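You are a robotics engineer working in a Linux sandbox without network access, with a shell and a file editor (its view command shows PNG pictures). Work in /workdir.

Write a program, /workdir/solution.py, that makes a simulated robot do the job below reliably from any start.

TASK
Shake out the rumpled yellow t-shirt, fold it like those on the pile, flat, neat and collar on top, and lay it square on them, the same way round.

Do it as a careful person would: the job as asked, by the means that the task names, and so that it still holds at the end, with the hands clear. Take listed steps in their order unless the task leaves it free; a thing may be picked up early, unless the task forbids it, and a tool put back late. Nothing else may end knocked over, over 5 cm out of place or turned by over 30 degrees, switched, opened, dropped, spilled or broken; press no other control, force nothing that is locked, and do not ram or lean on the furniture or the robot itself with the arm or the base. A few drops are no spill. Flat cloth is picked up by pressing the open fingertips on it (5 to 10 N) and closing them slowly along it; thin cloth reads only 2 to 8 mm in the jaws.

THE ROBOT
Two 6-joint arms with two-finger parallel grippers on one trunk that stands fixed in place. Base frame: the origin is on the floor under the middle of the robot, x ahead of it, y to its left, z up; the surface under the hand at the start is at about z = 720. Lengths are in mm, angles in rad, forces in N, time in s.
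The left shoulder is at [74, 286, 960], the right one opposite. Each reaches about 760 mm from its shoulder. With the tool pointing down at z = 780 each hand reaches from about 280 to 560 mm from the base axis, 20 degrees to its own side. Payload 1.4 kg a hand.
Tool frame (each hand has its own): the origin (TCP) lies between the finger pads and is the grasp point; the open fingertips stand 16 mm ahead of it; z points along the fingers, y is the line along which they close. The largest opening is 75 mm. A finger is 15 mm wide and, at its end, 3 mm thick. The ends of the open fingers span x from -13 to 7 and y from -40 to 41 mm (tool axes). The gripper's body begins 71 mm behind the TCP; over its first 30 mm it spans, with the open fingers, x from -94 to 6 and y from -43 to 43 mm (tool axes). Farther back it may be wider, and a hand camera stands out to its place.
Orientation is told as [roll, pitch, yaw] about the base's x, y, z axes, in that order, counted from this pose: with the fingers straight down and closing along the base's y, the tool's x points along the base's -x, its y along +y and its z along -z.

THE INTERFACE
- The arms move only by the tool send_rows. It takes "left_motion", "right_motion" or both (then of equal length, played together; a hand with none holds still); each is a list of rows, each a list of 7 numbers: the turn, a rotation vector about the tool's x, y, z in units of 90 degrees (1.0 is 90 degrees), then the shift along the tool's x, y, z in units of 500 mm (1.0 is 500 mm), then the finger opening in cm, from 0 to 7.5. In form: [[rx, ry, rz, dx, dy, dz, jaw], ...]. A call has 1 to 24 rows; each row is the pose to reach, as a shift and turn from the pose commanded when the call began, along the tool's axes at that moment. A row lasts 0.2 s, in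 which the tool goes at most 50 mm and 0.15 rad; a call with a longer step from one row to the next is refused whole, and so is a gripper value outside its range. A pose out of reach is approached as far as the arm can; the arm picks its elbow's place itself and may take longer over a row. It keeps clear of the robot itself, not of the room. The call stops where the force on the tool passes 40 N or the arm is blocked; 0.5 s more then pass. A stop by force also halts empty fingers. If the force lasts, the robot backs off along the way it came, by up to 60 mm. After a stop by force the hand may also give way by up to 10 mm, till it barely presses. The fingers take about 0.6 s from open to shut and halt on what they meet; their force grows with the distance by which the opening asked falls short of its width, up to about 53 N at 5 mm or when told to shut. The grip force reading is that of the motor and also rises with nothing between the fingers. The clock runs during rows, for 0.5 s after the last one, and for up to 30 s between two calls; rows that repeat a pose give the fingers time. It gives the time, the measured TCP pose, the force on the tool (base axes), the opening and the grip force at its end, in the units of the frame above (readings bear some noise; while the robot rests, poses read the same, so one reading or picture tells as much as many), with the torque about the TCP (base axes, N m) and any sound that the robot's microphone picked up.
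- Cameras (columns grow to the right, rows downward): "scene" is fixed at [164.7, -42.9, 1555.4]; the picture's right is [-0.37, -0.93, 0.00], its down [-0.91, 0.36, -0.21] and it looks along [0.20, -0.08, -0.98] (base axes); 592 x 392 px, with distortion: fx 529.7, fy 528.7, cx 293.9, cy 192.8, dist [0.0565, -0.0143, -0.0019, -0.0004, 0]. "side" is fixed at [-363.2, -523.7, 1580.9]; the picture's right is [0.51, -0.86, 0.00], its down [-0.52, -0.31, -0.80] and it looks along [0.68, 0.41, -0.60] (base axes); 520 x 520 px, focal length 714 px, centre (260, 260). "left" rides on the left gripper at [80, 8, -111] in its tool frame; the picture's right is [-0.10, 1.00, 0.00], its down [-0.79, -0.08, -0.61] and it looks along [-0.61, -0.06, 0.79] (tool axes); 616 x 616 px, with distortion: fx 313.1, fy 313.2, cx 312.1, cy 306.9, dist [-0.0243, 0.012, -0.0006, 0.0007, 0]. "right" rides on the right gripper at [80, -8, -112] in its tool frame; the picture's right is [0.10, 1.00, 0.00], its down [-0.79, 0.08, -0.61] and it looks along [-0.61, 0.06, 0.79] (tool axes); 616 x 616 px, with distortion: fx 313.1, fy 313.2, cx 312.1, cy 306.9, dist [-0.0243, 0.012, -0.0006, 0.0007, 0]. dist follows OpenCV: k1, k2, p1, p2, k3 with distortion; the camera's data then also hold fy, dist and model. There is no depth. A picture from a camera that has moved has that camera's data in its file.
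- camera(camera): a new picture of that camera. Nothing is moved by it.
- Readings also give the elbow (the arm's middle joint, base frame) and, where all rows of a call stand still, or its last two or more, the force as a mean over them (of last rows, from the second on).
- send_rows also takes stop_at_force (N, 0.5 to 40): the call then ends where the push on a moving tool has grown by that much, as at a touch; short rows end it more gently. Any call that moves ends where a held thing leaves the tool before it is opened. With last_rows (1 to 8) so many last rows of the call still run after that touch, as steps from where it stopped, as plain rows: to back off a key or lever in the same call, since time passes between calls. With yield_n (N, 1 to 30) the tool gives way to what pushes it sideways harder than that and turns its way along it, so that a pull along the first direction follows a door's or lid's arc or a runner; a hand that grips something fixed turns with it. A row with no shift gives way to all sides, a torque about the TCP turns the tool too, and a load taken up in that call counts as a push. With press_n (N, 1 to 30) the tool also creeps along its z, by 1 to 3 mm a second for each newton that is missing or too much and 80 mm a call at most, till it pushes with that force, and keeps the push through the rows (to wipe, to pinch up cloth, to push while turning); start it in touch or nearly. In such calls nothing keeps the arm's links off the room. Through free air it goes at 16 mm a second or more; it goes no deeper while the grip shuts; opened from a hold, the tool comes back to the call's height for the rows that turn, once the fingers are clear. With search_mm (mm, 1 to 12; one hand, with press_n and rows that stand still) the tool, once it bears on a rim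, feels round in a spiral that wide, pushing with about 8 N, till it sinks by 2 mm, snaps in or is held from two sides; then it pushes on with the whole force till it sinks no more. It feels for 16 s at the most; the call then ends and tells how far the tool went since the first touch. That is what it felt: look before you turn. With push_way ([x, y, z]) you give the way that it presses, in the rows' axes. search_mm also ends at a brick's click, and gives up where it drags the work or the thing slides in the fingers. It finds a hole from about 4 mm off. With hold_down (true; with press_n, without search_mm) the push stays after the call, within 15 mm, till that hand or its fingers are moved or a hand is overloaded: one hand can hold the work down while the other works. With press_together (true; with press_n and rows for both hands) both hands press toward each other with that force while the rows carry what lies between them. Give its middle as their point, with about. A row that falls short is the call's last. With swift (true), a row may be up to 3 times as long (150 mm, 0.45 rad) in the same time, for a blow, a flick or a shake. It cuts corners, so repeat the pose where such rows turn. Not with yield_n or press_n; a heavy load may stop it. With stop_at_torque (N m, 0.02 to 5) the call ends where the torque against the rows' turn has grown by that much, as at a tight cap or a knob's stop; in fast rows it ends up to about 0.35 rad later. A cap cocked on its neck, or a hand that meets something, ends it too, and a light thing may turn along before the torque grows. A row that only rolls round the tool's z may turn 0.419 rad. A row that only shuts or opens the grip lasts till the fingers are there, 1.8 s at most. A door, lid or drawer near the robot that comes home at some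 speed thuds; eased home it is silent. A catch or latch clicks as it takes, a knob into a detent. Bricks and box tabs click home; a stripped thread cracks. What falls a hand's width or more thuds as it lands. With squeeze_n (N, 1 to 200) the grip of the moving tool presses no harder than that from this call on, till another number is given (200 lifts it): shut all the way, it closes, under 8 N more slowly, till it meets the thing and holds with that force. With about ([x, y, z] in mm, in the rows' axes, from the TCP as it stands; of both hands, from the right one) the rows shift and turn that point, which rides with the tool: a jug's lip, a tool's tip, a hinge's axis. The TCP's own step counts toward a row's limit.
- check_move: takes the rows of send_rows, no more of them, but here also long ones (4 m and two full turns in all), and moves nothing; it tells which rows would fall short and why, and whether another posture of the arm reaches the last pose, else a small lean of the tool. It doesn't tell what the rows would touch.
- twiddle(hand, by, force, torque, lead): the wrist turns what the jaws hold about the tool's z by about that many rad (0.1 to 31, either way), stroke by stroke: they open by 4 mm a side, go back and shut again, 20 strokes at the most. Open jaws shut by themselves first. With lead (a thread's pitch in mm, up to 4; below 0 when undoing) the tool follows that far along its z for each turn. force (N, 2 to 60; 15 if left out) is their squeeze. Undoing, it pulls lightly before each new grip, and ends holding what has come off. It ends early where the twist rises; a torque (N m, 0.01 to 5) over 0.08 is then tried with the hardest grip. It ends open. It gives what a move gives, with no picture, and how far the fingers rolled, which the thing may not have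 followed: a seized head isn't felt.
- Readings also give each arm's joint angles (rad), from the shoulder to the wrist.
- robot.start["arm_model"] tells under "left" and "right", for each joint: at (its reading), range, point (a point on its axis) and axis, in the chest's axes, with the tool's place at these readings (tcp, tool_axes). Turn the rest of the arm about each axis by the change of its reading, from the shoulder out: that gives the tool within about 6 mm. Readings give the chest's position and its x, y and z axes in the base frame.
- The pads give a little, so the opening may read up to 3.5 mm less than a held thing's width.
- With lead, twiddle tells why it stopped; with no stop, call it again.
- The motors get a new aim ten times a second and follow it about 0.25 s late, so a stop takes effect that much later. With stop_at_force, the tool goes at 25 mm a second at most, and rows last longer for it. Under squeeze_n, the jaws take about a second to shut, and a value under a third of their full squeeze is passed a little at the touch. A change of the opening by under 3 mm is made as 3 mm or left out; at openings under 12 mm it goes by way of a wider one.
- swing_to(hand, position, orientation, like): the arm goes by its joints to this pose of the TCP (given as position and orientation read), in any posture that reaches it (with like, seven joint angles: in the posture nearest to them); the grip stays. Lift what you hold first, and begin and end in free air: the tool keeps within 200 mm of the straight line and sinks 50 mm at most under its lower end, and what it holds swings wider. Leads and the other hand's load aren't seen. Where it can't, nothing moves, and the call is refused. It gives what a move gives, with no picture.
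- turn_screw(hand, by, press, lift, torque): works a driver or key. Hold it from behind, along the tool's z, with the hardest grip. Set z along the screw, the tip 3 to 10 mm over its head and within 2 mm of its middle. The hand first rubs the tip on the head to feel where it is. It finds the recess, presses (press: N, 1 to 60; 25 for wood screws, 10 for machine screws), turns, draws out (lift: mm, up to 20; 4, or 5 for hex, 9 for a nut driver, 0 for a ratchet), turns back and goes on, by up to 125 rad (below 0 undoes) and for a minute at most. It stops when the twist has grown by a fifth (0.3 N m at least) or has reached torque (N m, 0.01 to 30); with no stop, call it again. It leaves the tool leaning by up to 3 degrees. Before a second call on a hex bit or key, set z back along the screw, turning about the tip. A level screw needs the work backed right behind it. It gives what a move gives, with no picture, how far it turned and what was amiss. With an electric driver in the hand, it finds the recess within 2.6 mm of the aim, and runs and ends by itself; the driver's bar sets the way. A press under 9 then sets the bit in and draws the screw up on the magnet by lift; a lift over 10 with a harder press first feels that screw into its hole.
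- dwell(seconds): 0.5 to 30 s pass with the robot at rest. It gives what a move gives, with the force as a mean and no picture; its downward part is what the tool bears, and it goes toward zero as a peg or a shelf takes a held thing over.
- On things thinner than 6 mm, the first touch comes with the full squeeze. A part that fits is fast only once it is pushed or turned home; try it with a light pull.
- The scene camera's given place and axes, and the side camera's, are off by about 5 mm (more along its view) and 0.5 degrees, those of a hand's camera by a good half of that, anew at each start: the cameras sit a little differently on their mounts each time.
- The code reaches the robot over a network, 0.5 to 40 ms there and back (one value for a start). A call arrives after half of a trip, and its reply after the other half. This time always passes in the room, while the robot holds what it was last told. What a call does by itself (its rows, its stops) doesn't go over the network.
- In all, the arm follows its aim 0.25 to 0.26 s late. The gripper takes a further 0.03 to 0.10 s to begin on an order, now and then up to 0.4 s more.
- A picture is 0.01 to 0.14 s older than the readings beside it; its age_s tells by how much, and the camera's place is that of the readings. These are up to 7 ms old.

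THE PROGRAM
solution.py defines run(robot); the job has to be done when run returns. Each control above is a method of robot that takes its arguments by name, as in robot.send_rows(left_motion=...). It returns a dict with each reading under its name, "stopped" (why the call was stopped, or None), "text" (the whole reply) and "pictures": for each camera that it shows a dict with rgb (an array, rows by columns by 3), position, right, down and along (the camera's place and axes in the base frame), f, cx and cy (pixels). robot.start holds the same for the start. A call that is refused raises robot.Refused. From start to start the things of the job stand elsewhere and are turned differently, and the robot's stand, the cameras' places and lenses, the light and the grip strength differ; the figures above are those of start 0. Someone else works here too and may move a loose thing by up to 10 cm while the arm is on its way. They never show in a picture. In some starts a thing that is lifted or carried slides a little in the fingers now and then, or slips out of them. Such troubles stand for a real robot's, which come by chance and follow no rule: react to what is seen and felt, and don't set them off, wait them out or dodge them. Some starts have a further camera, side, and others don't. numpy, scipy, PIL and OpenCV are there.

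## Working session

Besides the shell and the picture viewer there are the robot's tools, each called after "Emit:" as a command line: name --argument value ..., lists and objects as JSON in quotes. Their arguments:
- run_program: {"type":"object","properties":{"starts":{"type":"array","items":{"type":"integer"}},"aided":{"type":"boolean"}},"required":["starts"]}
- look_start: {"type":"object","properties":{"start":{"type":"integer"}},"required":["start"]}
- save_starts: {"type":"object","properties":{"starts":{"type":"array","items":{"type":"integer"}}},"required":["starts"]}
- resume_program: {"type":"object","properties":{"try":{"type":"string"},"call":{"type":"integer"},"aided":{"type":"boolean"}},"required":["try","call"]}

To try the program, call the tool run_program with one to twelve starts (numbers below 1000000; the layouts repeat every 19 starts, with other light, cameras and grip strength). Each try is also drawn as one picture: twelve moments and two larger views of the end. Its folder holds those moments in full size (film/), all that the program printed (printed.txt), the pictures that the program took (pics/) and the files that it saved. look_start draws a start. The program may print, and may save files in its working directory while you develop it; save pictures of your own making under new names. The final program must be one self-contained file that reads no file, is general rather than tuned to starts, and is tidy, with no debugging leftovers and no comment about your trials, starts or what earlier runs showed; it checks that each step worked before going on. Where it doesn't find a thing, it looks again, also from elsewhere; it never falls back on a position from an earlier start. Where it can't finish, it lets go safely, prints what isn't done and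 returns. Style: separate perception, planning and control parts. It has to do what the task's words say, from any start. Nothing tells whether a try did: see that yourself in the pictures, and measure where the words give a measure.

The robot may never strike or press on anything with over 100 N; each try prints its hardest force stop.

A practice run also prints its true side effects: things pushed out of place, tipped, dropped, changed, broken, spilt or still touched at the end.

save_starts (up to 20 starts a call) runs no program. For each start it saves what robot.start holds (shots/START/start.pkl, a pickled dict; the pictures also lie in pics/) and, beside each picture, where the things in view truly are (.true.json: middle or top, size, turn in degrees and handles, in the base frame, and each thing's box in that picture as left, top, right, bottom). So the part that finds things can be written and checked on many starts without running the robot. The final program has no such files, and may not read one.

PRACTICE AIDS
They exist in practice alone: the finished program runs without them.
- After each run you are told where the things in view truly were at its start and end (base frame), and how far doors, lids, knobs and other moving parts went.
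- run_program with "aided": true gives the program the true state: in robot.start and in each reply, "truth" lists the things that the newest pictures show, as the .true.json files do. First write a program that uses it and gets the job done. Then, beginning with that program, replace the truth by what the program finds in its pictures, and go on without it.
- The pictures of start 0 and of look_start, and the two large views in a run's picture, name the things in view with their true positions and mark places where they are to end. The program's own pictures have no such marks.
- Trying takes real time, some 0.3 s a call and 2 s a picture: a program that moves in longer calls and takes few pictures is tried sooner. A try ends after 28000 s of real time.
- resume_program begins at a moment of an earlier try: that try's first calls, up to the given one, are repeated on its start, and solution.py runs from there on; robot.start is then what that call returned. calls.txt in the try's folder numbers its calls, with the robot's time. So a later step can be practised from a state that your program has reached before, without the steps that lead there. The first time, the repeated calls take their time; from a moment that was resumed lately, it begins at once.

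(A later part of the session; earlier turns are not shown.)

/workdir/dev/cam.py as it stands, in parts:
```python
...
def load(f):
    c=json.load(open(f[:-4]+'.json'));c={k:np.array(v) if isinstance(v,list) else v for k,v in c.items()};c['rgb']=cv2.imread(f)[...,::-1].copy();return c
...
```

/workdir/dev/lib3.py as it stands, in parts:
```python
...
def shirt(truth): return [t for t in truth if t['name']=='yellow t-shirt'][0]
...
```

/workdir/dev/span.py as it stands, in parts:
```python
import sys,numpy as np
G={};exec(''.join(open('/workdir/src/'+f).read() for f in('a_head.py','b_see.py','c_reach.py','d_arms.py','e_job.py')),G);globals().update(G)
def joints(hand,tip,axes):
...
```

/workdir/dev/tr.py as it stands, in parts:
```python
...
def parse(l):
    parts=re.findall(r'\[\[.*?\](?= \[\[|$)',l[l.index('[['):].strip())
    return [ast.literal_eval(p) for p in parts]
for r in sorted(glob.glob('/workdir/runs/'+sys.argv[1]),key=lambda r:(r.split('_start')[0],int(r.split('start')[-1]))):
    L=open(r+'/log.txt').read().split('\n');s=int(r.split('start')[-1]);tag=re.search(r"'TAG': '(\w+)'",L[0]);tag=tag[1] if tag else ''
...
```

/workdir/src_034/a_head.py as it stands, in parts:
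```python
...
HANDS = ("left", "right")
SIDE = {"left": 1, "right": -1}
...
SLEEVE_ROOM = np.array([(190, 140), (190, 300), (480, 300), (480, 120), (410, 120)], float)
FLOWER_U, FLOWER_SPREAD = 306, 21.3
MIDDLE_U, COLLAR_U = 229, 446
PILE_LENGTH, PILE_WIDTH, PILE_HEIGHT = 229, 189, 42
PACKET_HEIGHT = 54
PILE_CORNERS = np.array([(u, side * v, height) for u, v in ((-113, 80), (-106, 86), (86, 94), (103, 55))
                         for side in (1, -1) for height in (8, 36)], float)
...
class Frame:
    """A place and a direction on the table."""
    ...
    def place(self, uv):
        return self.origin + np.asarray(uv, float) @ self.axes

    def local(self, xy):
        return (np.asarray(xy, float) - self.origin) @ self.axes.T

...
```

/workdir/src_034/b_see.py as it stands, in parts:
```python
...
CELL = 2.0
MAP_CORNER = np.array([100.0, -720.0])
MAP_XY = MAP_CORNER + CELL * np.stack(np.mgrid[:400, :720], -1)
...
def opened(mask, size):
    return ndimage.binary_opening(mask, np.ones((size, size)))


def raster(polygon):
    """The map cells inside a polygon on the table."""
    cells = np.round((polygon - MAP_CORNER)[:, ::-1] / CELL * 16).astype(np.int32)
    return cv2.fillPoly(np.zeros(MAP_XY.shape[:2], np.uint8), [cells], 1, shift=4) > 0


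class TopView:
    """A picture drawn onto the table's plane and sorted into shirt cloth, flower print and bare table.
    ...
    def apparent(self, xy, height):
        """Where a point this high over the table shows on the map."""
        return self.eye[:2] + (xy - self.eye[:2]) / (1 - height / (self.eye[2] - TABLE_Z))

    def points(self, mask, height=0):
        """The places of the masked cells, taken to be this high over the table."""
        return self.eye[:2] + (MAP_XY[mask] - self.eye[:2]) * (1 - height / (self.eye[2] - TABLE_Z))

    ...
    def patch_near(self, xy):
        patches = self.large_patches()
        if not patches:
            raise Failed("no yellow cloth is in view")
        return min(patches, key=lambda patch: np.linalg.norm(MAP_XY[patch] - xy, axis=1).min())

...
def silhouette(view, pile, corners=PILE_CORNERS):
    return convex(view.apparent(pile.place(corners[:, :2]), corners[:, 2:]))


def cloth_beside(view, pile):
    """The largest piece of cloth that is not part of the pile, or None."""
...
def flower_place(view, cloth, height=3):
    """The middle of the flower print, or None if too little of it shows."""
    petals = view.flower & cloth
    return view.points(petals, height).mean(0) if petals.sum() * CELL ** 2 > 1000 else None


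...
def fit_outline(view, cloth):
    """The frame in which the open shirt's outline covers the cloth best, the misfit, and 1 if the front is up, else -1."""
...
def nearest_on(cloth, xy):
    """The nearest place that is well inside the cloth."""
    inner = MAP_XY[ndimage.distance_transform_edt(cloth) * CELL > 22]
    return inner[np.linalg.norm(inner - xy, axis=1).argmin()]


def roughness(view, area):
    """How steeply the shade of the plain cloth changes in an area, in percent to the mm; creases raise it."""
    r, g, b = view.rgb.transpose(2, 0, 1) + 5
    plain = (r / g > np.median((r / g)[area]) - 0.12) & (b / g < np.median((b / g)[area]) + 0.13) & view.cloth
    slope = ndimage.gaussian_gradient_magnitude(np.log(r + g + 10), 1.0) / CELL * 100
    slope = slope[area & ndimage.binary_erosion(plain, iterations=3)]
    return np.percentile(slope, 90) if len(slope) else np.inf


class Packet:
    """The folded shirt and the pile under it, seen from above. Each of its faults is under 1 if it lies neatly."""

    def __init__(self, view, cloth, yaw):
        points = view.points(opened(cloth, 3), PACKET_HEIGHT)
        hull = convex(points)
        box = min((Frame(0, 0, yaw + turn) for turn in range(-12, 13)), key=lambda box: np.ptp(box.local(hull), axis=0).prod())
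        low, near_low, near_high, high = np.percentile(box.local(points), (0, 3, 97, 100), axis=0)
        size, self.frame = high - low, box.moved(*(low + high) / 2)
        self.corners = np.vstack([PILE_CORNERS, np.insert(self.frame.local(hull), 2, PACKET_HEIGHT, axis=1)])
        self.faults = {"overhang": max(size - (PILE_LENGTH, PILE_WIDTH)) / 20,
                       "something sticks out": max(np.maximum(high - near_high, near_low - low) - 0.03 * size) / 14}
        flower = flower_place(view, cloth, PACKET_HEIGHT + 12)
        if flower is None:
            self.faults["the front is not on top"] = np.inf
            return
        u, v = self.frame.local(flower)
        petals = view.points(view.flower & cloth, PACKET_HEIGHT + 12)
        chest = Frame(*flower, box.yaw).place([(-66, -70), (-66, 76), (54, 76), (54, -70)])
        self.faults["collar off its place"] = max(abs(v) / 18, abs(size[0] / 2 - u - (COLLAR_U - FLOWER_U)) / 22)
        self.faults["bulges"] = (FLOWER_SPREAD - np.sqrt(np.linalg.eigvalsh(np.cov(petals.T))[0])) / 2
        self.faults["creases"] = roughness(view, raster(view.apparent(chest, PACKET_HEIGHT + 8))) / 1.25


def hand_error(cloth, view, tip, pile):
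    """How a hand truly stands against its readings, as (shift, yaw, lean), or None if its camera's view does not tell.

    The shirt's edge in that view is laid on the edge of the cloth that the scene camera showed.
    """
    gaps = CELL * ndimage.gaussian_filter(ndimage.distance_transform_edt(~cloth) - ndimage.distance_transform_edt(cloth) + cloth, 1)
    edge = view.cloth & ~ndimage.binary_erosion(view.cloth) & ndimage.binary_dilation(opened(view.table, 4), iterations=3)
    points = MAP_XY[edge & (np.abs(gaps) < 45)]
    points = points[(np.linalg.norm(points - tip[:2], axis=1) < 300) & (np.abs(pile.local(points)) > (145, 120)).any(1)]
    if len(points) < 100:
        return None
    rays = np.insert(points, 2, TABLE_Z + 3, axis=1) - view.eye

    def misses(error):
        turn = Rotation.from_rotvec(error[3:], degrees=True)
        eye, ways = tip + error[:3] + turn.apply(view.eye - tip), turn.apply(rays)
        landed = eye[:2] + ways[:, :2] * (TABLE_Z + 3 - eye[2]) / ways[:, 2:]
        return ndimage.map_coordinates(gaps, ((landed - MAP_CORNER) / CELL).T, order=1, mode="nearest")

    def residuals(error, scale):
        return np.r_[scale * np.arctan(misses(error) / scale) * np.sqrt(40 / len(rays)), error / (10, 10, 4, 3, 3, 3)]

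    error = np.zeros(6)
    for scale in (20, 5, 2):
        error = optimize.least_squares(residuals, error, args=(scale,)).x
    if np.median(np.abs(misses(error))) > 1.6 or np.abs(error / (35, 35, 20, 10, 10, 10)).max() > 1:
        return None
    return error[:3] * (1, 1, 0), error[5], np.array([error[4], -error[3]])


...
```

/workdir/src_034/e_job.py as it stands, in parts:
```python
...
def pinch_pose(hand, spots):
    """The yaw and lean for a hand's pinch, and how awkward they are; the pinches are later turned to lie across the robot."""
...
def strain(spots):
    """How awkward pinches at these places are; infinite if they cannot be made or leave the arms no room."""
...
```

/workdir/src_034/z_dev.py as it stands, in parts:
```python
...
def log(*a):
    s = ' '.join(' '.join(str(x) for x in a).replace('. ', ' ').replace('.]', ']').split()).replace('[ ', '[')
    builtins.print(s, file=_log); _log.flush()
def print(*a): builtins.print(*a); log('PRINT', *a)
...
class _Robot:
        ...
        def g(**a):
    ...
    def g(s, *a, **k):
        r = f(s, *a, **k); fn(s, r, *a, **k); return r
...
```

View /workdir/m1.png

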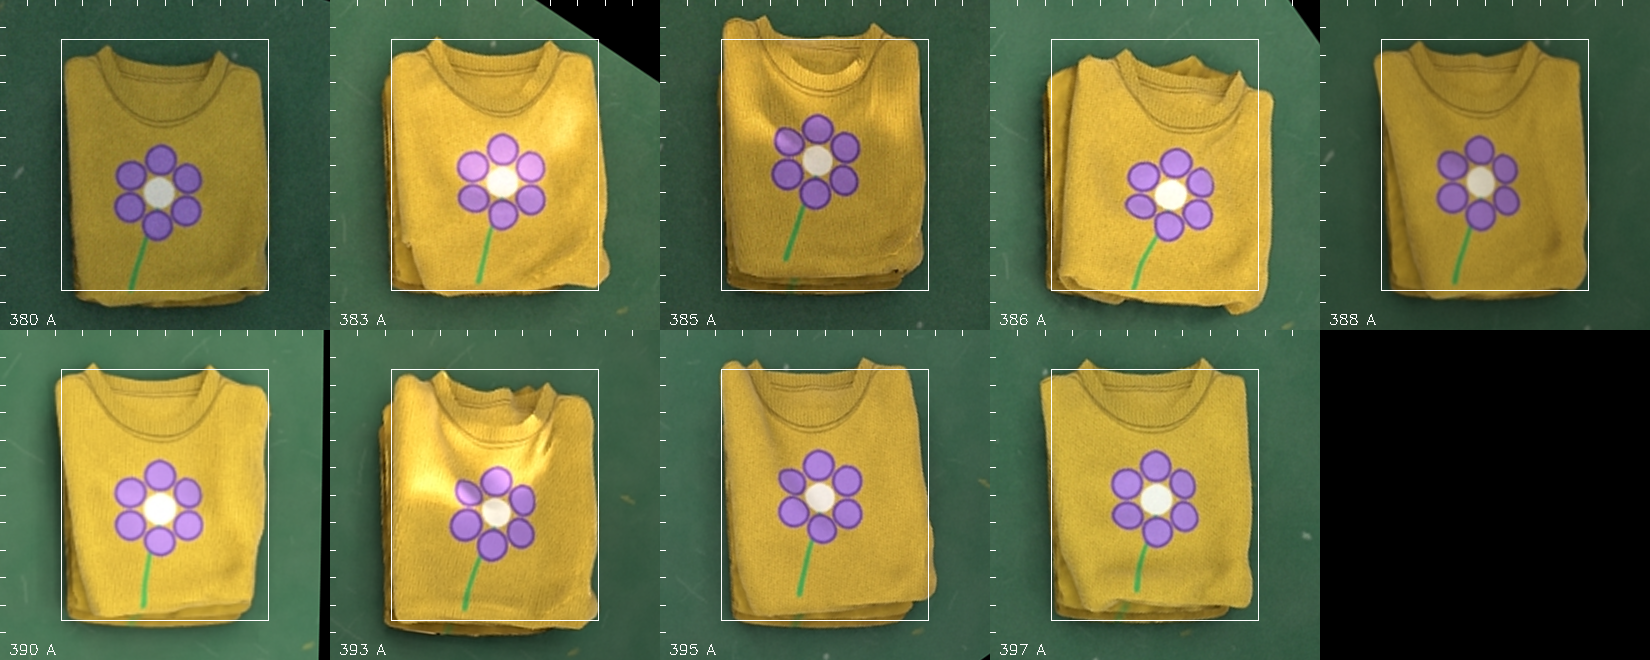

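```bash
cd /workdir/dev; cat > er.py <<'E'
import glob,re,sys,ast,numpy as np
from tr import parse
E
sed -i 's/^for r in sorted(glob.glob/for r in [] if __name__!="__main__" else sorted(glob.glob/' tr.py
cat >> er.py <<'E'
F=lambda l:np.array([float(x) for x in re.search(r'F\((.*?)\)',l)[1].split(',')])
for r in sorted(glob.glob('/workdir/runs/'+sys.argv[1])):
    L=open(r+'/log.txt').read().split('\n');s=int(r.split('start')[-1])
    k=[i for i,l in enumerate(L) if 'refined_pile' in l]
    if not k: continue
    k=k[0]
    pic=[l for l in L[:k] if l.startswith('PIC') and ' scene ' in l][-1]
    sh,p=parse(pic)[:2];tp=np.r_[p[0][:2],p[1]+90]
    lie=[l for l in L[:k] if 'Lie1' in l][-1];lf=F(lie);a=np.radians(lf[2]);neck=lf[:2]+437*np.array([np.cos(a),np.sin(a)])
    fits=[F(l) for l in L[:k] if 'fit_pile' in l]
    he=[re.findall(r'\[(.*?)\]|float64\((.*?)\)',l) for l in L[:k] if 'hand_error' in l][-2:]
    print(s,'L%d'%(s%19),'hand',(fits[-2]-tp).round().astype(int),'scene',(fits[-1]-tp).round().astype(int),'ref',(F(L[k])-tp).round().astype(int),'lie',(neck-sh[3][:2]).round().astype(int),'errL,R',[' '.join(a+b for a,b in h).replace(',','') for h in he])
E
python3 er.py '034_*'; grep -v "^PIC\|^  z\|^z " ../runs/034_start386/log.txt | sed -n '1,200p' | grep -A14 "fetch_pile\|return_pile" | cut -c1-130; grep "^PIC" ../runs/034_start386/log.txt | grep "_pile" | sed 's/\[\[[0-9,-]*\],[0-9]*,\[\[.*\]\],\[[0-9,-]*\]\]//' | cut -c1-120
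```

```text
380 L0 hand [-1  4  0] scene [-11   0   0] ref [-8  3  0] lie [-4  6] errL,R ['-4. 2 4.2 0.3 1.5', '-1. 5 -0.6 0.1 2.5']
383 L3 hand [ 6 -6 -3] scene [-2  7  1] ref [-2  4  1] lie [ 4 14] errL,R ['1. 7 -2.9 -2.9 -1.3', '-7. 4 2.1 -1.1 2 ']
385 L5 hand [10  4 -1] scene [4 7 0] ref [8 8 0] lie [10 12] errL,R ['10. 21 -2.7 0.2 0.5', '6. 8 0.8 -2.2 2.8']
386 L6 hand [-18   3   4] scene [-1  5 -2] ref [-9  7 -2] lie [ 6 13] errL,R ['-3. -4 0.5 -5.6 4.2', '-7. 8 -3.9 -2.7 -1 ']
388 L8 hand [ 6 -1  0] scene [-8  3  2] ref [-6  4  2] lie [-2 10] errL,R ['-4. 20 0.4 0.9 -2.7', '-5. 6 0.5 -0.1 2.8']
390 L10 hand [-11   7   4] scene [-1 -3  1] ref [-4  3  1] lie [3 5] errL,R ['10. 28 1.4 6.8 -3.5', '0. 8 -3.9 -1.3 1.4']
393 L13 hand [-12   7   6] scene [-1  9 -1] ref [-3 11 -1] lie [11 13] errL,R ['5. 11 -3.1 -4.2 -1.1', '5. 7 -4.7 -2.7 1.3']
395 L15 hand [23 -6 -2] scene [-2  3  2] ref [ 6 -5  2] lie [2 4] errL,R ['1. 19 -1.1 2.4 -2.2', '3. -17 0.6 4  6.4']
397 L17 hand [3 1 1] scene [5 5 1] ref [4 7 1] lie [ 6 17] errL,R ['5. 16 -0.8 -0.6 -1.6', '-1. 11 0.4 -3.2 2.3']
> 29 fetch_pile Lie1 F(40,109,-1.3) e214 m0.004 fl[308 -2] real 585
= fit_pile F(379,-384,2.7) m0.026 s0.38
> 32 slide_pile F(379,-158,0.0) real 593
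= fit_pile F(363,-385,6.5) m0.021 s0.38
= fit_pile F(364,-274,0.5) m0.033 s0.38
= fit_pile F(377,-160,0.5) m0.033 s0.37
> 53 see_shirt real 650
= read_lie Lie1 F(40,115,-1.6) e215 m0.009 fl[308 -6]
> 55 fold_sides Lie1 F(40,115,-1.6) e215 m0.009 fl[308 -6] real 655
= hand_error (array([-3., -4]), np.float64(0.5), array([-5.6, 4.2]))
= hand_error (array([-7., 8]), np.float64(-3.9), array([-2.7, -1 ]))
= has_moved False
= fit_pile F(394,-158,-6.1) m0.094 s0.97
= refined_pile F(386,-156,-6.1)
[67] t=105 press |r [447 13 724] y-2 l[-6 -0] d[0 2 -4] F[0 0 7] w49.8 0
--
> 97 return_pile real 1366
> 97 slide_pile F(379,-384,2.7) real 1366
= fit_pile F(383,-163,0.4) m0.037 s0.33
= fit_pile F(389,-264,2.7) m0.032 s0.39
= fit_pile F(393,-381,4.2) m0.013 s0.36
PIC 4 right find_pile  [[371,-388,751],-89] [[369,-385,730],-91]
PIC 32 right fetch_pile  [[371,-388,751],-89] [[369,-385,730],-91]
PIC 35 right slide_pile  [[371,-388,751],-89] [[369,-385,730],-91]
PIC 44 right slide_pile  [[380,-279,751],-94] [[378,-283,730],-95]
PIC 53 right slide_pile  [[395,-163,751],-94] [[394,-167,730],-95]
PIC 100 right slide_pile  [[395,-163,751],-94] [[394,-167,730],-95]
PIC 109 right slide_pile  [[407,-264,751],-89] [[406,-266,730],-90]
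PIC 118 right slide_pile  [[411,-378,751],-90] [[410,-380,730],-90]
```

```bash
cd /workdir/runs/034_start386; ls pics | head -40 | tr '\n' ' '; cat pics/$(ls pics | grep left | grep json | grep -v true | tail -1); echo; cat /workdir/dev/lag.py | head -30; python3 - <<'E'
import pickle,numpy as np
s=pickle.load(open('/workdir/shots/0/start.pkl','rb'))
for k,v in s['arm_model']['left'].items(): print(k,np.round(np.array(v,float),2).tolist())
E
```

```text
000_left.json 000_left.png 000_right.json 000_right.png 000_scene.json 000_scene.png 000_side.json 000_side.png 004_right.json 004_right.png 005_scene.json 005_scene.png 009_right.json 009_right.png 014_left.json 014_left.png 015_scene.json 015_scene.png 037_scene.json 037_scene.png 041_right.json 041_right.png 045_right.json 045_right.png 055_right.json 055_right.png 066_right.json 066_right.png 068_scene.json 068_scene.png 071_left.json 071_left.png 076_right.json 076_right.png 077_scene.json 077_scene.png 096_scene.json 096_scene.png 097_side.json 097_side.png {"position": [220.6, 24.0, 989.3], "right": [0.127, 0.9919, -0.0064], "down": [0.7833, -0.0962, 0.6141], "along": [0.6085, -0.083, -0.7892], "f": 313.1, "cx": 312.1, "cy": 306.9, "fy": 313.2, "dist": [-0.0243, 0.012, -0.0006, 0.0007, 0], "model": "radial", "age_s": 0.108}
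import glob,re,sys,numpy as np
for r in sorted(glob.glob('/workdir/runs/'+sys.argv[1]),key=lambda r:(r.split('_start')[0],int(r.split('start')[-1]))):
    T=open(r+'/log.txt').read();s=int(r.split('start')[-1])
    if 'fold_sides' not in T: continue
    T=T[T.index('fold_sides'):];T=T[:T.index('check_packet')] if 'check_packet' in T else T
    o=f'{s} L{s%19:<2}';v=lambda t:np.array([float(x) for x in t.split()])
    ro={m[0]:(v(m[1]),float(m[2])+float(m[3])/30) for m in re.findall(r'rose \|(\w) \[(.*?)\].* w([\d.]+) (\d+)',T)}
    o+=f" g{ro['l'][1]:.1f},{ro['r'][1]:.1f} D{np.linalg.norm((ro['l'][0]-ro['r'][0])[:2]):.0f}"
    for m in re.findall(r'mv \|l \[(.*?)\].*?d\[(.*?)\].*?\|r \[(.*?)\].*?d\[(.*?)\]',T):
        l,dl,rr,dr=map(v,m);o+=f' | D{np.linalg.norm(l-rr):.0f} lag{dl[0]-dr[0]:+.0f} dz{l[2]-rr[2]:+.0f}'
    print(o)
at [0.8, 0.36, 0.0, 1.59, 1.19, 1.58, 0.79]
range [[-2.58, 3.02], [-1.54, 2.06], [0.0, 0.0], [0.03, 3.05], [-1.54, 1.54], [0.03, 3.11], [-2.06, 2.06]]
point [[60.0, 300.0, -40.9], [74.0, 285.7, 0.0], [74.0, 285.7, 0.0], [138.4, 219.8, 247.4], [313.1, 41.1, 213.3], [341.1, 12.5, 139.6], [313.8, 40.7, 104.0]]
axis [[0.0, 0.0, -1.0], [0.72, 0.7, 0.0], [0.0, 0.0, 0.0], [0.72, 0.7, 0.0], [0.72, 0.7, 0.0], [0.7, -0.72, 0.01], [-0.01, 0.0, 1.0]]
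slides [0.0, 0.0, 0.0, 0.0, 0.0, 0.0, 0.0]
tcp [270.8, 40.7, -27.3]
tool_axes [[-1.0, 0.0, -0.01], [0.0, 1.0, -0.0], [0.01, -0.0, -1.0]]
```

```bash
cd /workdir/dev; cat > jm.py <<'E'
import glob,re,json,sys,numpy as np
from span import *
np.set_printoptions(suppress=True,precision=1,linewidth=200)
def tool(h,c):
    s=SIDE[h];M=np.array([[-.1*s,1,0],[-.79,-.08*s,-.61],[-.61,-.06*s,.79]]).T
    U,_,V=np.linalg.svd(np.array([c['right'],c['down'],c['along']]).T@np.linalg.inv(M));Q=U@V
    return np.array(c['position'])-Q@[80,8*s,-111.5]+16*Q[:,2],Q
def jac(h,tip,Q):
    span,az,sh,el,bend,_,_=joints(h,tip,Q);x,z=Q[:,0],Q[:,2]
    o=np.array([np.cos(az),np.sin(az),0]);n=np.cross([0,0,1],o);up=np.array([0,0,1.]);b=np.array([60,300*SIDE[h],960.]);S=b+20*o
    E=S+264*(np.sin(sh)*o+np.cos(sh)*up);W=E+252*(np.sin(sh+el)*o+np.cos(sh+el)*up);w=tip-182.3*z-44*x
    a5=np.cross(n,z);a5/=np.linalg.norm(a5)
    return np.array([np.r_[np.cross(a,tip-p)*np.pi/180,a] for a,p in((up,b),(n,S),(n,E),(n,W),(a5,w),(z,w))]).T
def data(r):
    L=open(r+'/log.txt').read().split('\n');P={h:sorted(glob.glob(r+f'/pics/*_{h}.json'))[1:] for h in HANDS};k={h:-1 for h in HANDS};D={h:[] for h in HANDS}
    for i,l in enumerate(L):
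        if l.startswith('PIC') and l.split()[2] in HANDS:
            h=l.split()[2];k[h]+=1
            if 'hand_error (' in L[i+1] and k[h]<len(P[h]):
                e=[float(x) for x in re.findall(r'-?\d+\.?\d*',L[i+1].replace('float64',''))]
                D[h].append((*tool(h,json.load(open(P[h][k[h]]))),np.array([e[0],e[1],-e[4],e[3],e[2]]),l.split()[3]))
    return D
I=[0,1,3,4,5]
def fit(h,D,sj=2.,sn=(4,4,.7,.7,.7)):
    A=np.vstack([jac(h,t,Q)[I]/np.array(sn)[:,None] for t,Q,e,_ in D]+[np.eye(6)/sj]);b=np.r_[np.concatenate([e/sn for t,Q,e,_ in D]),np.zeros(6)]
    return np.linalg.lstsq(A,b,rcond=None)[0]
if __name__=='__main__':
  R=[];C=[]
  for r in sorted(glob.glob('/workdir/runs/'+sys.argv[1])):
    D=data(r)
    for h in HANDS:
        d=D[h]
        if len(d)<2: continue
        q=fit(h,d);res=[e-jac(h,t,Q)[I]@q for t,Q,e,_ in d];q1=fit(h,d[:1]);t,Q,e,_=d[1];p=jac(h,t,Q)[I]@q1+(d[0][2]-jac(h,*d[0][:2])[I]@q1)
        R.append(e-p);C.append(e-d[0][2])
        print(r[-3:],h[0],len(d),'q',q,'rms',np.sqrt(np.mean(np.square(res),0)),'pred',e-p,'const',e-d[0][2])
  print(np.sqrt(np.mean(np.square(R),0)),np.sqrt(np.mean(np.square(C),0)))
E
python3 jm.py '034_*'
```

```text
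380 l 2 q [ 0.2 -1.8  0.8  0.3  1.  -4.1] rms [1.4 4.4 0.2 0.2 0.4] pred [ 1.1  9.  -0.4  0.2 -0.6] const [ 4.   6.  -0.4  0.4 -0.6]
380 r 2 q [ 1.  -0.4  0.9 -0.4  1.4  1.1] rms [2.5 1.2 1.2 1.  0.4] pred [ 4.8  2.1 -2.4  1.7 -0.7] const [ 5.   4.  -2.1  1.7 -0.8]
383 l 2 q [-0.6 -1.2  0.6  0.1 -2.5  2.2] rms [0.5 1.  0.1 0.5 0.1] pred [-0.1  0.6 -0.2 -1.  -0. ] const [-1.   2.  -0.7 -1.6  0. ]
383 r 2 q [ 0.7  0.7 -0.5  0.3  0.7 -1.5] rms [4.5 2.6 1.  1.  0.1] pred [-10.1   6.3  -1.8  -2.   -0.2] const [-12.    4.   -2.1  -2.1  -0.2]
385 l 2 q [ 1.6  1.4 -0.1  0.1 -0.4  4.1] rms [3.1 7.8 1.7 0.9 0.2] pred [-1.2 15.  -3.5 -1.3 -0.3] const [-1.  15.  -3.2 -2.  -0.3]
385 r 2 q [ 1.   2.9 -2.  -1.1  2.4 -0.2] rms [2.9 1.8 0.8 0.8 0.2] pred [-4.3  3.4 -1.4 -1.7 -0.4] const [-9.   3.  -1.3 -1.9 -0.5]
386 l 2 q [-0.8 -6.   1.4 -0.9 -0.7 -1.6] rms [3.6 2.8 0.5 0.9 0.4] pred [-3.4  4.8 -1.  -1.5 -0.7] const [-5.   2.  -2.1 -0.8 -0.7]
386 r 2 q [ 0.5 -2.6  0.   0.6  0.6  4.2] rms [5.  2.7 0.4 0.7 0.3] pred [-10.9   7.1  -0.7  -1.3   0.1] const [-7.   9.  -0.2 -1.1  0.2]
388 l 2 q [ 1.   2.4  1.2  0.6 -0.5  0.6] rms [4.9 4.4 0.8 1.7 0.1] pred [-9.2  9.6 -1.8 -3.2 -0.1] const [-6.   9.  -0.9 -4.  -0.1]
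388 r 2 q [ 0.8  0.3  0.1  0.   0.1 -0.3] rms [0.2 1.2 2.5 0.3 0.6] pred [-0.9  3.9 -4.9 -0.8 -1.4] const [-3.   2.  -5.1 -0.3 -1.3]
390 l 2 q [ 3.9  6.3 -0.9  1.7  1.6  2.3] rms [4.3 3.9 0.7 0.7 0.2] pred [-0.5  7.9 -1.1  0.1 -0.3] const [ 8.   9.   0.5 -0.9 -0.3]
390 r 2 q [ 0.5 -0.3  0.6 -0.5  1.1  3.8] rms [1.4 3.  1.2 0.5 0.4] pred [ 1.7  7.6 -2.1 -0.9 -0.7] const [ 5.  10.  -1.7 -0.8 -0.7]
391 l 9 q [ 0.8  1.9  0.9 -2.6 -0.9 -4.1] rms [3.4 3.9 1.3 1.4 0.6] pred [ 3.3  6.6 -1.4  2.  -0.8] const [ 5.   3.  -1.7  0.3 -0.5]
391 r 8 q [-1.4 -0.1 -1.4  1.1 -1.3  5.5] rms [3.2 4.5 1.  0.6 0.3] pred [ 5.3  2.   0.8 -0.7  0.5] const [ 7.   6.   1.2 -0.5  0.5]
393 l 2 q [-0.4 -1.1  0.2 -0.  -3.3  2.6] rms [1.7 2.9 0.4 1.  0.2] pred [-2.5  5.6 -1.2 -2.  -0.3] const [-3.   5.  -1.9 -3.1 -0.2]
393 r 2 q [ 0.5  0.2 -0.7 -0.6  2.5  4.8] rms [1.3 1.9 0.3 0.4 0.3] pred [-2.8  3.4 -0.4 -0.7  0.2] const [ 0.   6.  -0.1 -0.5  0. ]
395 l 2 q [ 1.7  2.4 -0.2  1.   0.4  2.5] rms [4.2 4.3 0.3 0.4 0.2] pred [-5.4  9.2  0.6 -0.7 -0.5] const [-2.  11.   1.7 -1.2 -0.5]
395 r 2 q [-1.1  5.8 -0.7  0.4  2.  -2.4] rms [4.9 2.1 0.9 0.7 0.5] pred [-6.8  3.1 -1.5  1.  -1. ] const [-8.  -1.  -1.8  1.1 -1.2]
397 l 2 q [ 0.4  2.1 -0.1  0.7 -1.4  1.5] rms [3.3 6.5 1.  1.9 0.3] pred [ 6.  10.2 -2.6 -3.4  0.7] const [ 7.  15.  -0.8 -5.2  0.7]
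397 r 2 q [ 1.2  0.7 -0.8 -1.1  2.4  0.3] rms [5.3 3.5 0.9 0.9 0.2] pred [-10.4   7.   -1.8  -1.7  -0.5] const [-11.    6.   -1.9  -1.7  -0.6]
398 l 5 q [ 0.4  4.2 -0.8 -1.6  0.4 -1.2] rms [4.8 2.2 0.6 1.9 0.5] pred [ 9.5 -3.1 -1.3  4.2  1.1] const [10.  -3.  -1.3  4.6  1.1]
398 r 4 q [ 1.3  3.8 -1.1 -1.9  4.3 -2.8] rms [2.5 2.9 2.3 0.6 0.9] pred [ 1.1 -5.4  6.1  1.9 -0.3] const [ 4.  -9.   6.   2.2  1.9]
417 l 6 q [ 1.3  0.6  1.6 -0.4  1.3  0.6] rms [5.3 2.  0.5 1.3 0.5] pred [ 6.4 -1.4 -0.2  1.   1.1] const [ 4.  -5.  -0.4  1.1  1.1]
417 r 5 q [ 1.2  1.   0.2  0.4  2.6 -2.9] rms [2.1 2.  2.3 0.9 0.5] pred [-6.5  5.   4.3  0.3  0.2] const [-2.  -5.   4.5  0.2  2.7]
[5.8 6.7 2.3 1.8 0.6] [6.2 7.3 2.3 2.1 0.9]
```

```bash
cd /workdir/dev; cat > ret.py <<'E'
import glob,re,sys,numpy as np
from tr import parse
F=lambda l:np.array([float(x) for x in re.search(r'F\((.*?)\)',l)[1].split(',')])
for r in sorted(glob.glob('/workdir/runs/'+sys.argv[1])):
    L=open(r+'/log.txt').read().split('\n');o=r[-3:]
    for i,l in enumerate(L):
        if l.startswith('>') and 'slide_pile' in l: o+=' G'+str(F(l).round().astype(int).tolist())
        if l.startswith('PIC') and ' right ' in l and ('slide_pile' in l or 'fetch_pile' in l) and 'fit_pile' in L[i+1]:
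            f=F(L[i+1])
            try: p=[q for q in parse(l) if len(q)==2][0];t=np.r_[p[0][:2],p[1]+90];o+=f' {f[0]:.0f}({f[0]-t[0]:+.0f}),{f[1]:.0f}({f[1]-t[1]:+.0f}),{f[2]:.0f}({f[2]-t[2]:+.0f})'
            except Exception: o+=f' {f.round()}'
    print(o.replace(', ',','))
E
python3 ret.py '034_*'; ls /workdir/shots | wc -l; python3 - <<'E'
import pickle,glob,numpy as np,sys
sys.path.insert(0,'/workdir/dev')
from span import *
for s in sorted(map(int,[p.split('/')[-1] for p in glob.glob('/workdir/shots/*')]))[:40]:
    st=pickle.load(open(f'/workdir/shots/{s}/start.pkl','rb'));v=TopView(st['pictures']['scene'])
    t=v.table&(np.abs(MAP_XY[...,1]+100)<300);t=opened(t,5)
    print(s,int(np.percentile(MAP_XY[t][:,0],.5)),end=' | ')
E
```

```text
380 369(-2),-488(+0),-2(-3) G[375,-200,0] 373(+2),-482(+6),0(-0) 374(+1),-384(+6),0(+0) 374(+0),-290(+4),1(+2) 373(-1),-197(+4),-2(-0) G[369,-488,-2] 363(-11),-203(-2),3(+4) 367(-15),-294(-3),2(+3) 377(-12),-387(-3),3(+4) 382(-13),-486(-3),2(+3)
383 371(+0),-386(+2),2(+1) G[375,-163,0] 370(-1),-407(-19),1(-0) 378(+5),-288(-8),0(-2) 380(+6),-167(-6),-2(-3) G[371,-386,2] 363(-11),-160(+1),8(+6) 384(-15),-273(-5),4(-1) 390(-10),-387(-8),7(+1)
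385 368(-3),-437(+1),-2(-3) G[375,-162,0] 376(+5),-448(-10),2(+1) 377(+7),-351(+2),-1(-2) 379(+9),-255(+3),0(+0) 377(+10),-159(+4),-1(-1) G[368,-437,-2] 365(-2),-167(-4),0(+0) 368(-5),-256(-5),1(+1) 374(-5),-346(-4),2(+2) 379(-6),-438(-6),2(+0)
386 379(+8),-384(+4),3(+2) G[379,-158,0] 363(-8),-385(+3),6(+6) 364(-16),-274(+5),0(+4) 377(-18),-160(+3),0(+4) G[379,-384,3] 383(-12),-163(+0),0(+4) 389(-18),-264(+0),3(+2) 393(-18),-381(-3),4(+4)
388 415(-6),-497(-9),-1(-2) G[400,-208,0] 422(+1),-488(+0),0(-1) 419(-2),-393(-1),0(-0) 420(+1),-298(+0),-0(-2) 421(+6),-207(-1),-0(-0) G[415,-497,-1] 412(-3),-209(-2),2(+2) 423(-6),-304(-5),5(+4) 428(-9),-398(-6),4(+2) 430(-5),-496(-10),4(+3)
390 384(+13),-388(+0),3(+2) G[384,-161,0] 362(-9),-383(+5),4(+3) 377(-7),-268(+8),0(+4) 382(-11),-158(+7),-1(+4) G[384,-388,3] 399(+6),-162(+3),0(+4) 399(+6),-270(+2),7(+6) 398(+5),-382(+2),7(+6)
391
393 383(+12),-328(+10),3(+2) G[383,-158,0] 365(-6),-336(+2),7(+6) 373(-8),-248(+6),2(+7) 375(-12),-158(+7),1(+6) G[383,-328,3] 377(-10),-165(+0),-0(+5) 383(-9),-244(-1),4(+4) 390(-7),-327(+1),5(+5)
395 381(+10),-326(+12),2(+1) G[381,-160,0] 383(+12),-370(-32),14(+13) 382(+11),-355(-17),0(-1) 388(+17),-259(-13),0(-1) 388(+23),-164(-6),-2(-2) G[381,-326,2] 362(-3),-138(+20),2(+2) 372(-3),-233(+13),9(+4) 384(+0),-322(+8),9(+3)
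397 368(-3),-288(+0),-0(-1) G[375,-161,0] 370(-1),-286(+2),2(+1) 377(+3),-163(+1),-0(+1) G[368,-288,0] 362(-12),-162(+2),0(+1) 368(-17),-281(-1),4(+3)
398
417
35
0 154 | 1 164 | 2 180 | 3 178 | 4 214 | 5 162 | 6 168 | 7 166 | 8 214 | 9 196 | 10 174 | 11 258 | 12 166 | 13 164 | 14 170 | 15 166 | 16 256 | 17 168 | 18 194 | 19 174 | 20 160 | 21 166 | 37 174 | 56 186 | 75 168 | 94 176 | 170 192 | 189 198 | 1000 158 | 1001 190 | 1002 170 | 50000 260 | 50001 164 | 123456 170 | 999999 184 | 
```

```bash
cd /workdir/dev; python3 - <<'E'
import pickle,glob,numpy as np,sys
from span import *
ims=[]
for s in sorted(map(int,[p.split('/')[-1] for p in glob.glob('/workdir/shots/*')]))[:40]:
    st=pickle.load(open(f'/workdir/shots/{s}/start.pkl','rb'));v=TopView(st['pictures']['scene'])
    t=opened(v.table,5)
    print(s,int(MAP_XY[t][:,0].min()),end=' | ')
    if s in(18,37,11,4,3,9): ims.append(v.rgb[::-1,::-1].astype(np.uint8))
cv2.imwrite('/workdir/m1.png',np.vstack([np.hstack(ims[:3]),np.hstack(ims[3:])])[::,::,::-1][::3//2,::3//2])
E
python3 -c "
import cv2;a=cv2.imread('/workdir/m1.png');cv2.imwrite('/workdir/m1.png',cv2.resize(a,None,fx=.6,fy=.6))"
```

```text
0 152 | 1 162 | 2 176 | 3 162 | 4 210 | 5 160 | 6 166 | 7 162 | 8 212 | 9 196 | 10 168 | 11 256 | 12 164 | 13 158 | 14 168 | 15 158 | 16 252 | 17 168 | 18 194 | 19 172 | 20 160 | 21 162 | 37 172 | 56 182 | 75 166 | 94 176 | 170 174 | 189 186 | 1000 154 | 1001 190 | 1002 164 | 50000 260 | 50001 160 | 123456 170 | 999999 182 | 
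```

View /workdir/m1.png

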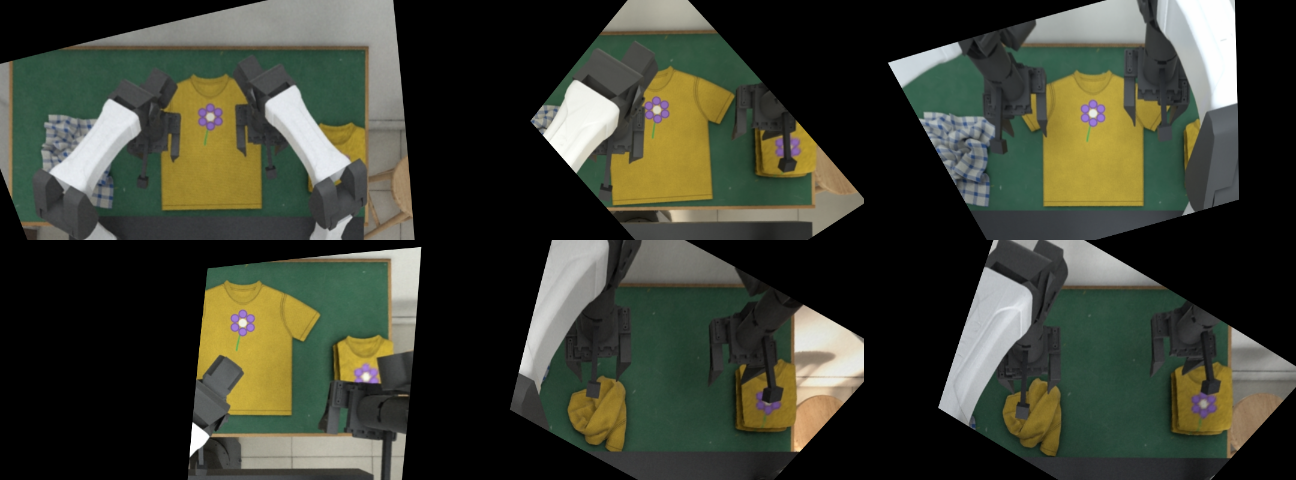

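```bash
cd /workdir/dev; cat > hs.py <<'E'
import glob,json,sys,re,numpy as np,cv2
from span import *
rows=[];W=int(sys.argv[2]) if len(sys.argv)>2 else 200;N=int(sys.argv[3]) if len(sys.argv)>3 else 8
for r in sorted(sum([glob.glob('/workdir/runs/'+p) for p in sys.argv[1].split(',')],[])):
    L=open(r+'/log.txt').read().split('\n');P=sorted(glob.glob(r+'/pics/*_scene.json'))[1:];k=-1;ims=[]
    for i,l in enumerate(L):
        if l.startswith('PIC') and l.split()[2]=='scene':
            k+=1
            if l.split()[3] in('see_shirt','end') and k<len(P):
                c=json.load(open(P[k]));c['rgb']=cv2.imread(P[k][:-4]+'png')[...,::-1]
                for q in('right','down','along'):c[q]=np.array(c[q])
                im=np.ascontiguousarray(TopView(c).rgb.astype(np.uint8)[...,::-1])
                nx=[m for m in L[i+1:i+8] if m.startswith('>')][:1];g=[m for m in L[i+1:i+7] if '_grasp' in m and 'None' not in m][:1]
                for h,x,y in re.findall(r"'(\w)\w+': array\(\[ ?(-?\d+)\.?, +(-?\d+)",g[0] if g else ''):
                    cv2.circle(im,(int((int(y)+720)/2),int((int(x)-100)/2)),7,(0,0,255) if h=='r' else (255,0,0),-1)
                im=cv2.resize(im[20:370,130:570][::-1,::-1],(W,W*350//440),interpolation=cv2.INTER_AREA)
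                cv2.putText(im,r[-3:]+' '+(nx[0].split()[2][:6] if nx else '')+(' E' if g and 'edge' in g[0] else ''),(2,11),0,.38,(255,255,255),1);ims.append(im)
    ims+=[np.zeros_like(ims[0])]*(-len(ims)%N);rows+=[np.hstack(ims[j:j+N]) for j in range(0,len(ims),N)]
cv2.imwrite('/workdir/m1.png',np.vstack(rows))
E
python3 hs.py 034_start398,034_start417 250 6
```

```text
(no output)
```

View /workdir/m1.png

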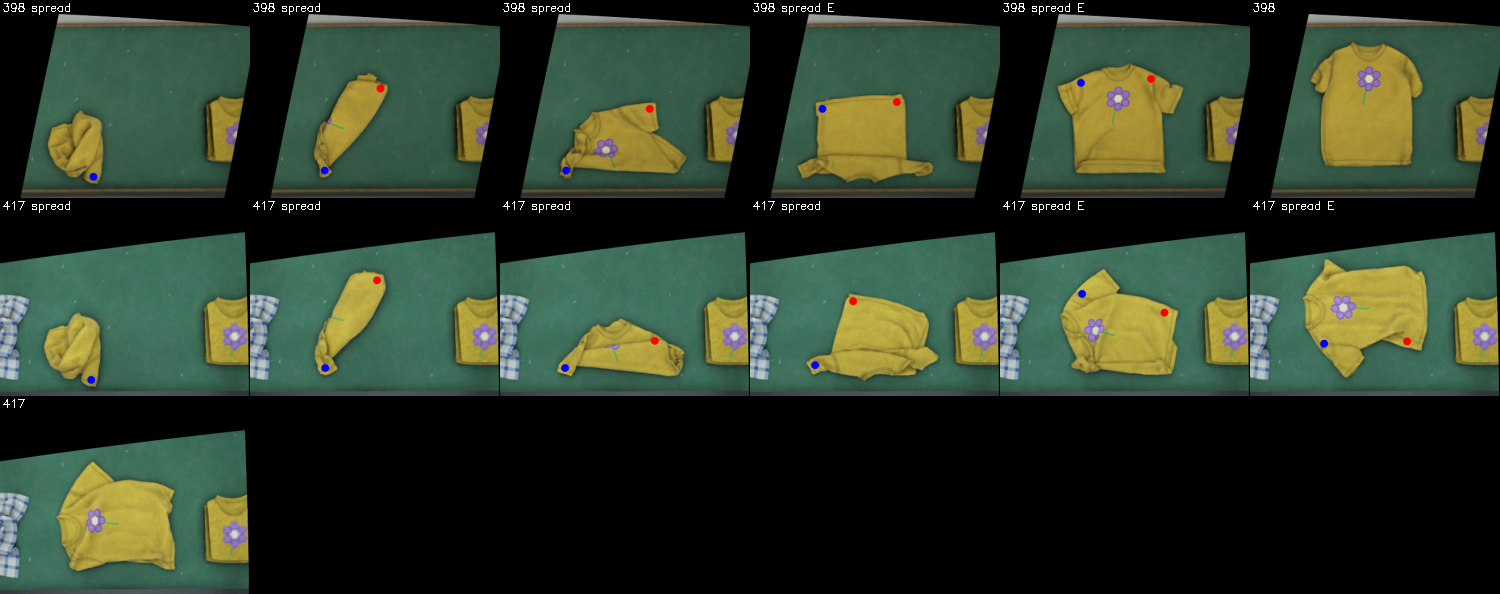

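```bash
cd /workdir/dev; cat > eg.py <<'E'
import glob,json,sys,re,numpy as np,cv2
from span import *
def load(p):
    c=json.load(open(p));c['rgb']=cv2.imread(p[:-4]+'png')[...,::-1]
    for q in('right','down','along'):c[q]=np.array(c[q])
    return TopView(c)
if __name__=='__main__':
  P=sorted(glob.glob('/workdir/runs/034_start417/pics/*_scene.json'))
  for p in P[-5::2]:
    v=load(p);cloth=cloth_beside(v,Frame(371,-388,0));shirt,m,face=fit_outline(v,cloth);print(p[-15:],shirt.origin.round(),round(shirt.yaw),round(m,2),face)
    for *ends,w in [((400, 128), (400, -128), 1), ((30, 138), (30, -138), -1), ((30, 116), (30, -116), -1)]:
        pl=[nearest_on(cloth, shirt.place(e)) for e in ends];sp=dict(zip(HANDS,pl))
        print('  ',pl,round(sum(np.linalg.norm(a-shirt.place(e)) for a,e in zip(pl,ends))),strain(sp),[[np.round(x,2) for x in pinch_pose(h,sp)] for h in HANDS])
E
python3 eg.py | sed 's/array//g;s/np.float64//g'
```

```text
/125_scene.json [ 278. -211.] 75 0.28 1
   [([256., 130.]), ([498., 132.])] 91 inf [[(5.0), ([5.98, 0.52]), (0.02)], [(35.0), ([-25.39, -17.78]), (0.16)]]
   [([ 236., -130.]), ([ 426., -182.])] 122 inf [[(5.0), ([14.94,  1.31]), (0.05)], [(65.0), ([0., 0.]), (0.0)]]
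   [([ 238., -152.]), ([ 408., -178.])] 101 inf [[(5.0), ([13.95,  1.22]), (0.05)], [(65.0), ([0., 0.]), (0.0)]]
/156_scene.json [ 477. -212.] 95 0.2 1
   [([324., 158.]), ([532., 174.])] 64 inf [[(5.0), ([0., 0.]), (0.0)], [(65.0), ([-19.02, -40.78]), (inf)]]
   [([ 342., -172.]), ([ 564., -148.])] 75 0.21275403808991827 [[(5.0), ([-22.91,  -2.  ]), (0.08)], [(65.0), ([-4.65, -9.97]), (0.04)]]
   [([ 362., -178.]), ([ 556., -164.])] 49 inf [[(5.0), ([-30.88,  -2.7 ]), (0.1)], [(65.0), ([-2.54, -5.44]), (0.02)]]
/183_scene.json [ 393. -224.] 92 0.26 1
   [([254., 148.]), ([498., 152.])] 54 inf [[(5.0), ([6.97, 0.61]), (0.02)], [(65.0), ([-14.79, -31.72]), (inf)]]
   [([ 254., -172.]), ([ 494., -166.])] 69 0.15996876464081228 [[(35.0), ([0., 0.]), (0.06)], [(65.0), ([0., 0.]), (0.0)]]
   [([ 278., -174.]), ([ 494., -166.])] 52 inf [[(35.0), ([0., 0.]), (0.06)], [(65.0), ([0., 0.]), (0.0)]]
```

```bash
cd /workdir/src; python3 - <<'E'
import re
b=open('b_see.py').read()
i=b.index('class Packet:');j=b.index('def hand_error')
b=b[:i]+'''class Packet:
    """The folded shirt on the pile, whose frame is known from before. Each of its faults is under 1 if it lies neatly."""

    def __init__(self, view, pile):
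        cloth = opened(view.patch_near(pile.origin), 3)
        outside = cloth & ~ndimage.binary_dilation(raster(silhouette(view, pile)), iterations=2)
        rim = pile.local(view.points(opened(outside, 2), PACKET_HEIGHT))
        self.corners = np.vstack([PILE_CORNERS, np.insert(rim, 2, PACKET_HEIGHT, axis=1)])
        self.faults = {"it overhangs": (np.abs(rim) - (PILE_LENGTH / 2, PILE_WIDTH / 2)).max(initial=0) / 22}
        flower = flower_place(view, cloth, PACKET_HEIGHT + 12)
        if flower is None:
            self.faults["its front is not on top"] = np.inf
            return
        self.off = pile.local(flower) - (PILE_LENGTH / 2 - COLLAR_U + FLOWER_U, 0)
        petals = view.points(view.flower & cloth, PACKET_HEIGHT + 12)
        chest = Frame(*flower, pile.yaw).place([(-66, -70), (-66, 76), (54, 76), (54, -70)])
        self.faults["it lies off the pile's middle"] = np.abs(self.off).max() / 22
        self.faults["it bulges"] = (FLOWER_SPREAD - np.sqrt(np.linalg.eigvalsh(np.cov(petals.T))[0])) / 2
        self.faults["it is creased"] = roughness(view, raster(view.apparent(chest, PACKET_HEIGHT + 8))) / 1.25


'''+b[j:]
open('b_see.py','w').write(b)
E
cd ../dev; cat > ck.py <<'E'
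import glob,json,sys,re,numpy as np,cv2
from eg import *
from tr import parse
F=lambda l:Frame(*[float(x) for x in re.search(r'F\((.*?)\)',l)[1].split(',')])
ims=[];W=int(sys.argv[3]);N=int(sys.argv[2]);TAG=sys.argv[4].split(',') if len(sys.argv)>4 else ['check_packet']
for r in sorted(sum([glob.glob('/workdir/runs/'+p) for p in sys.argv[1].split(',')],[])):
    L=open(r+'/log.txt').read().split('\n');P=sorted(glob.glob(r+'/pics/*_scene.json'))[1:];k=-1;pile=None
    for i,l in enumerate(L):
        if 'refined_pile' in l: pile=F(L[i-1])
        if l.startswith('PIC') and l.split()[2]=='scene':
            k+=1
            if l.split()[3] in TAG and pile is not None and k<len(P):
                v=load(P[k]);p=Packet(v,pile)
                g=np.stack(np.mgrid[150:-150:W*1j,150:-150:W*1j],-1);c=(v.apparent(pile.place(g),PACKET_HEIGHT)-MAP_CORNER)/CELL
                im=cv2.remap(v.rgb,c[...,1].astype(np.float32),c[...,0].astype(np.float32),cv2.INTER_CUBIC).clip(0,255).astype(np.uint8)[...,::-1].copy()
                q=lambda u,w:(int((150-w)*W/300),int((150-u)*W/300));cv2.rectangle(im,q(114.5,94.5),q(-114.5,-94.5),(255,255,255),1)
                try: z=parse(l)[0][1]
                except Exception: z=''
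                cv2.putText(im,f"{r[-3:]} z{z} {np.round(getattr(p,'off',0)).astype(int)}",(2,11),0,.4,(255,255,255),1)
                cv2.putText(im,' '.join(f'{x:.1f}' for x in p.faults.values()),(2,W-4),0,.45,(255,255,255),1);ims.append(im)
ims+=[np.zeros_like(ims[0])]*(-len(ims)%N);cv2.imwrite('/workdir/m1.png',np.vstack([np.hstack(ims[j:j+N]) for j in range(0,len(ims),N)]))
E
python3 ck.py '03[1-4]_*' 8 220
```

```text
(no output)
```

View /workdir/m1.png

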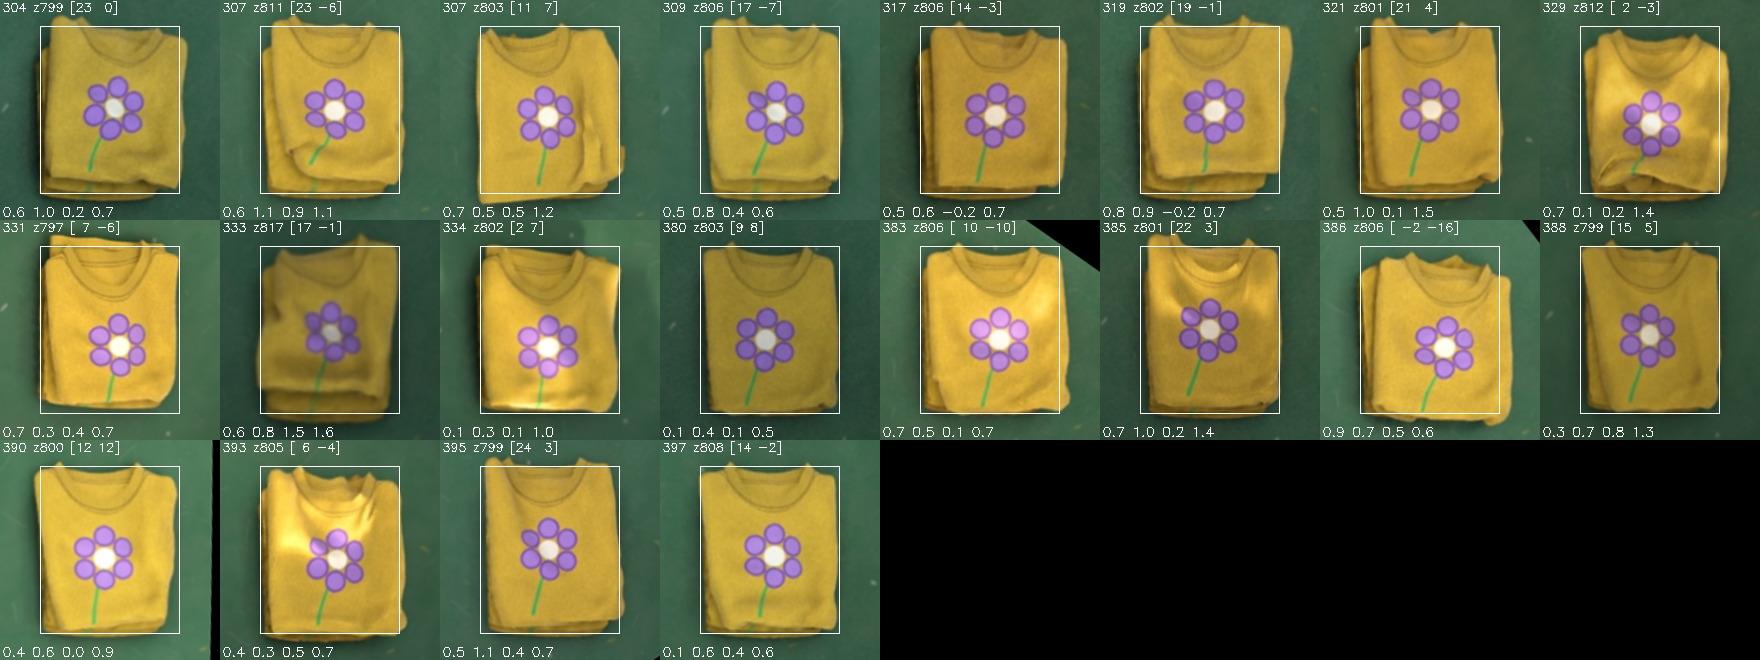

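```bash
cd /workdir/src; sed -i 's/self.off = pile.local(flower) - (PILE_LENGTH \/ 2 - COLLAR_U + FLOWER_U, 0)/self.off = pile.local(flower) - (FLOWER_ON_PILE, 0)/; s/np.log(r + g + 10), 1.0)/np.log(r + g + 10), 2.0)/; s/ndimage.binary_erosion(plain, iterations=3)/ndimage.binary_erosion(plain, iterations=4)/; s/PACKET_HEIGHT + 8))) \/ 1.25/PACKET_HEIGHT + 8))) \/ 1.0/' b_see.py; sed -i 's/^FLOWER_U, FLOWER_SPREAD = 306, 21.3/FLOWER_U, FLOWER_ON_PILE, FLOWER_SPREAD = 306, -14, 21.3/' a_head.py; cd ../dev; python3 ck.py '02[89]_*,03[0-4]_*' 10 180
```

```text
(no output)
```

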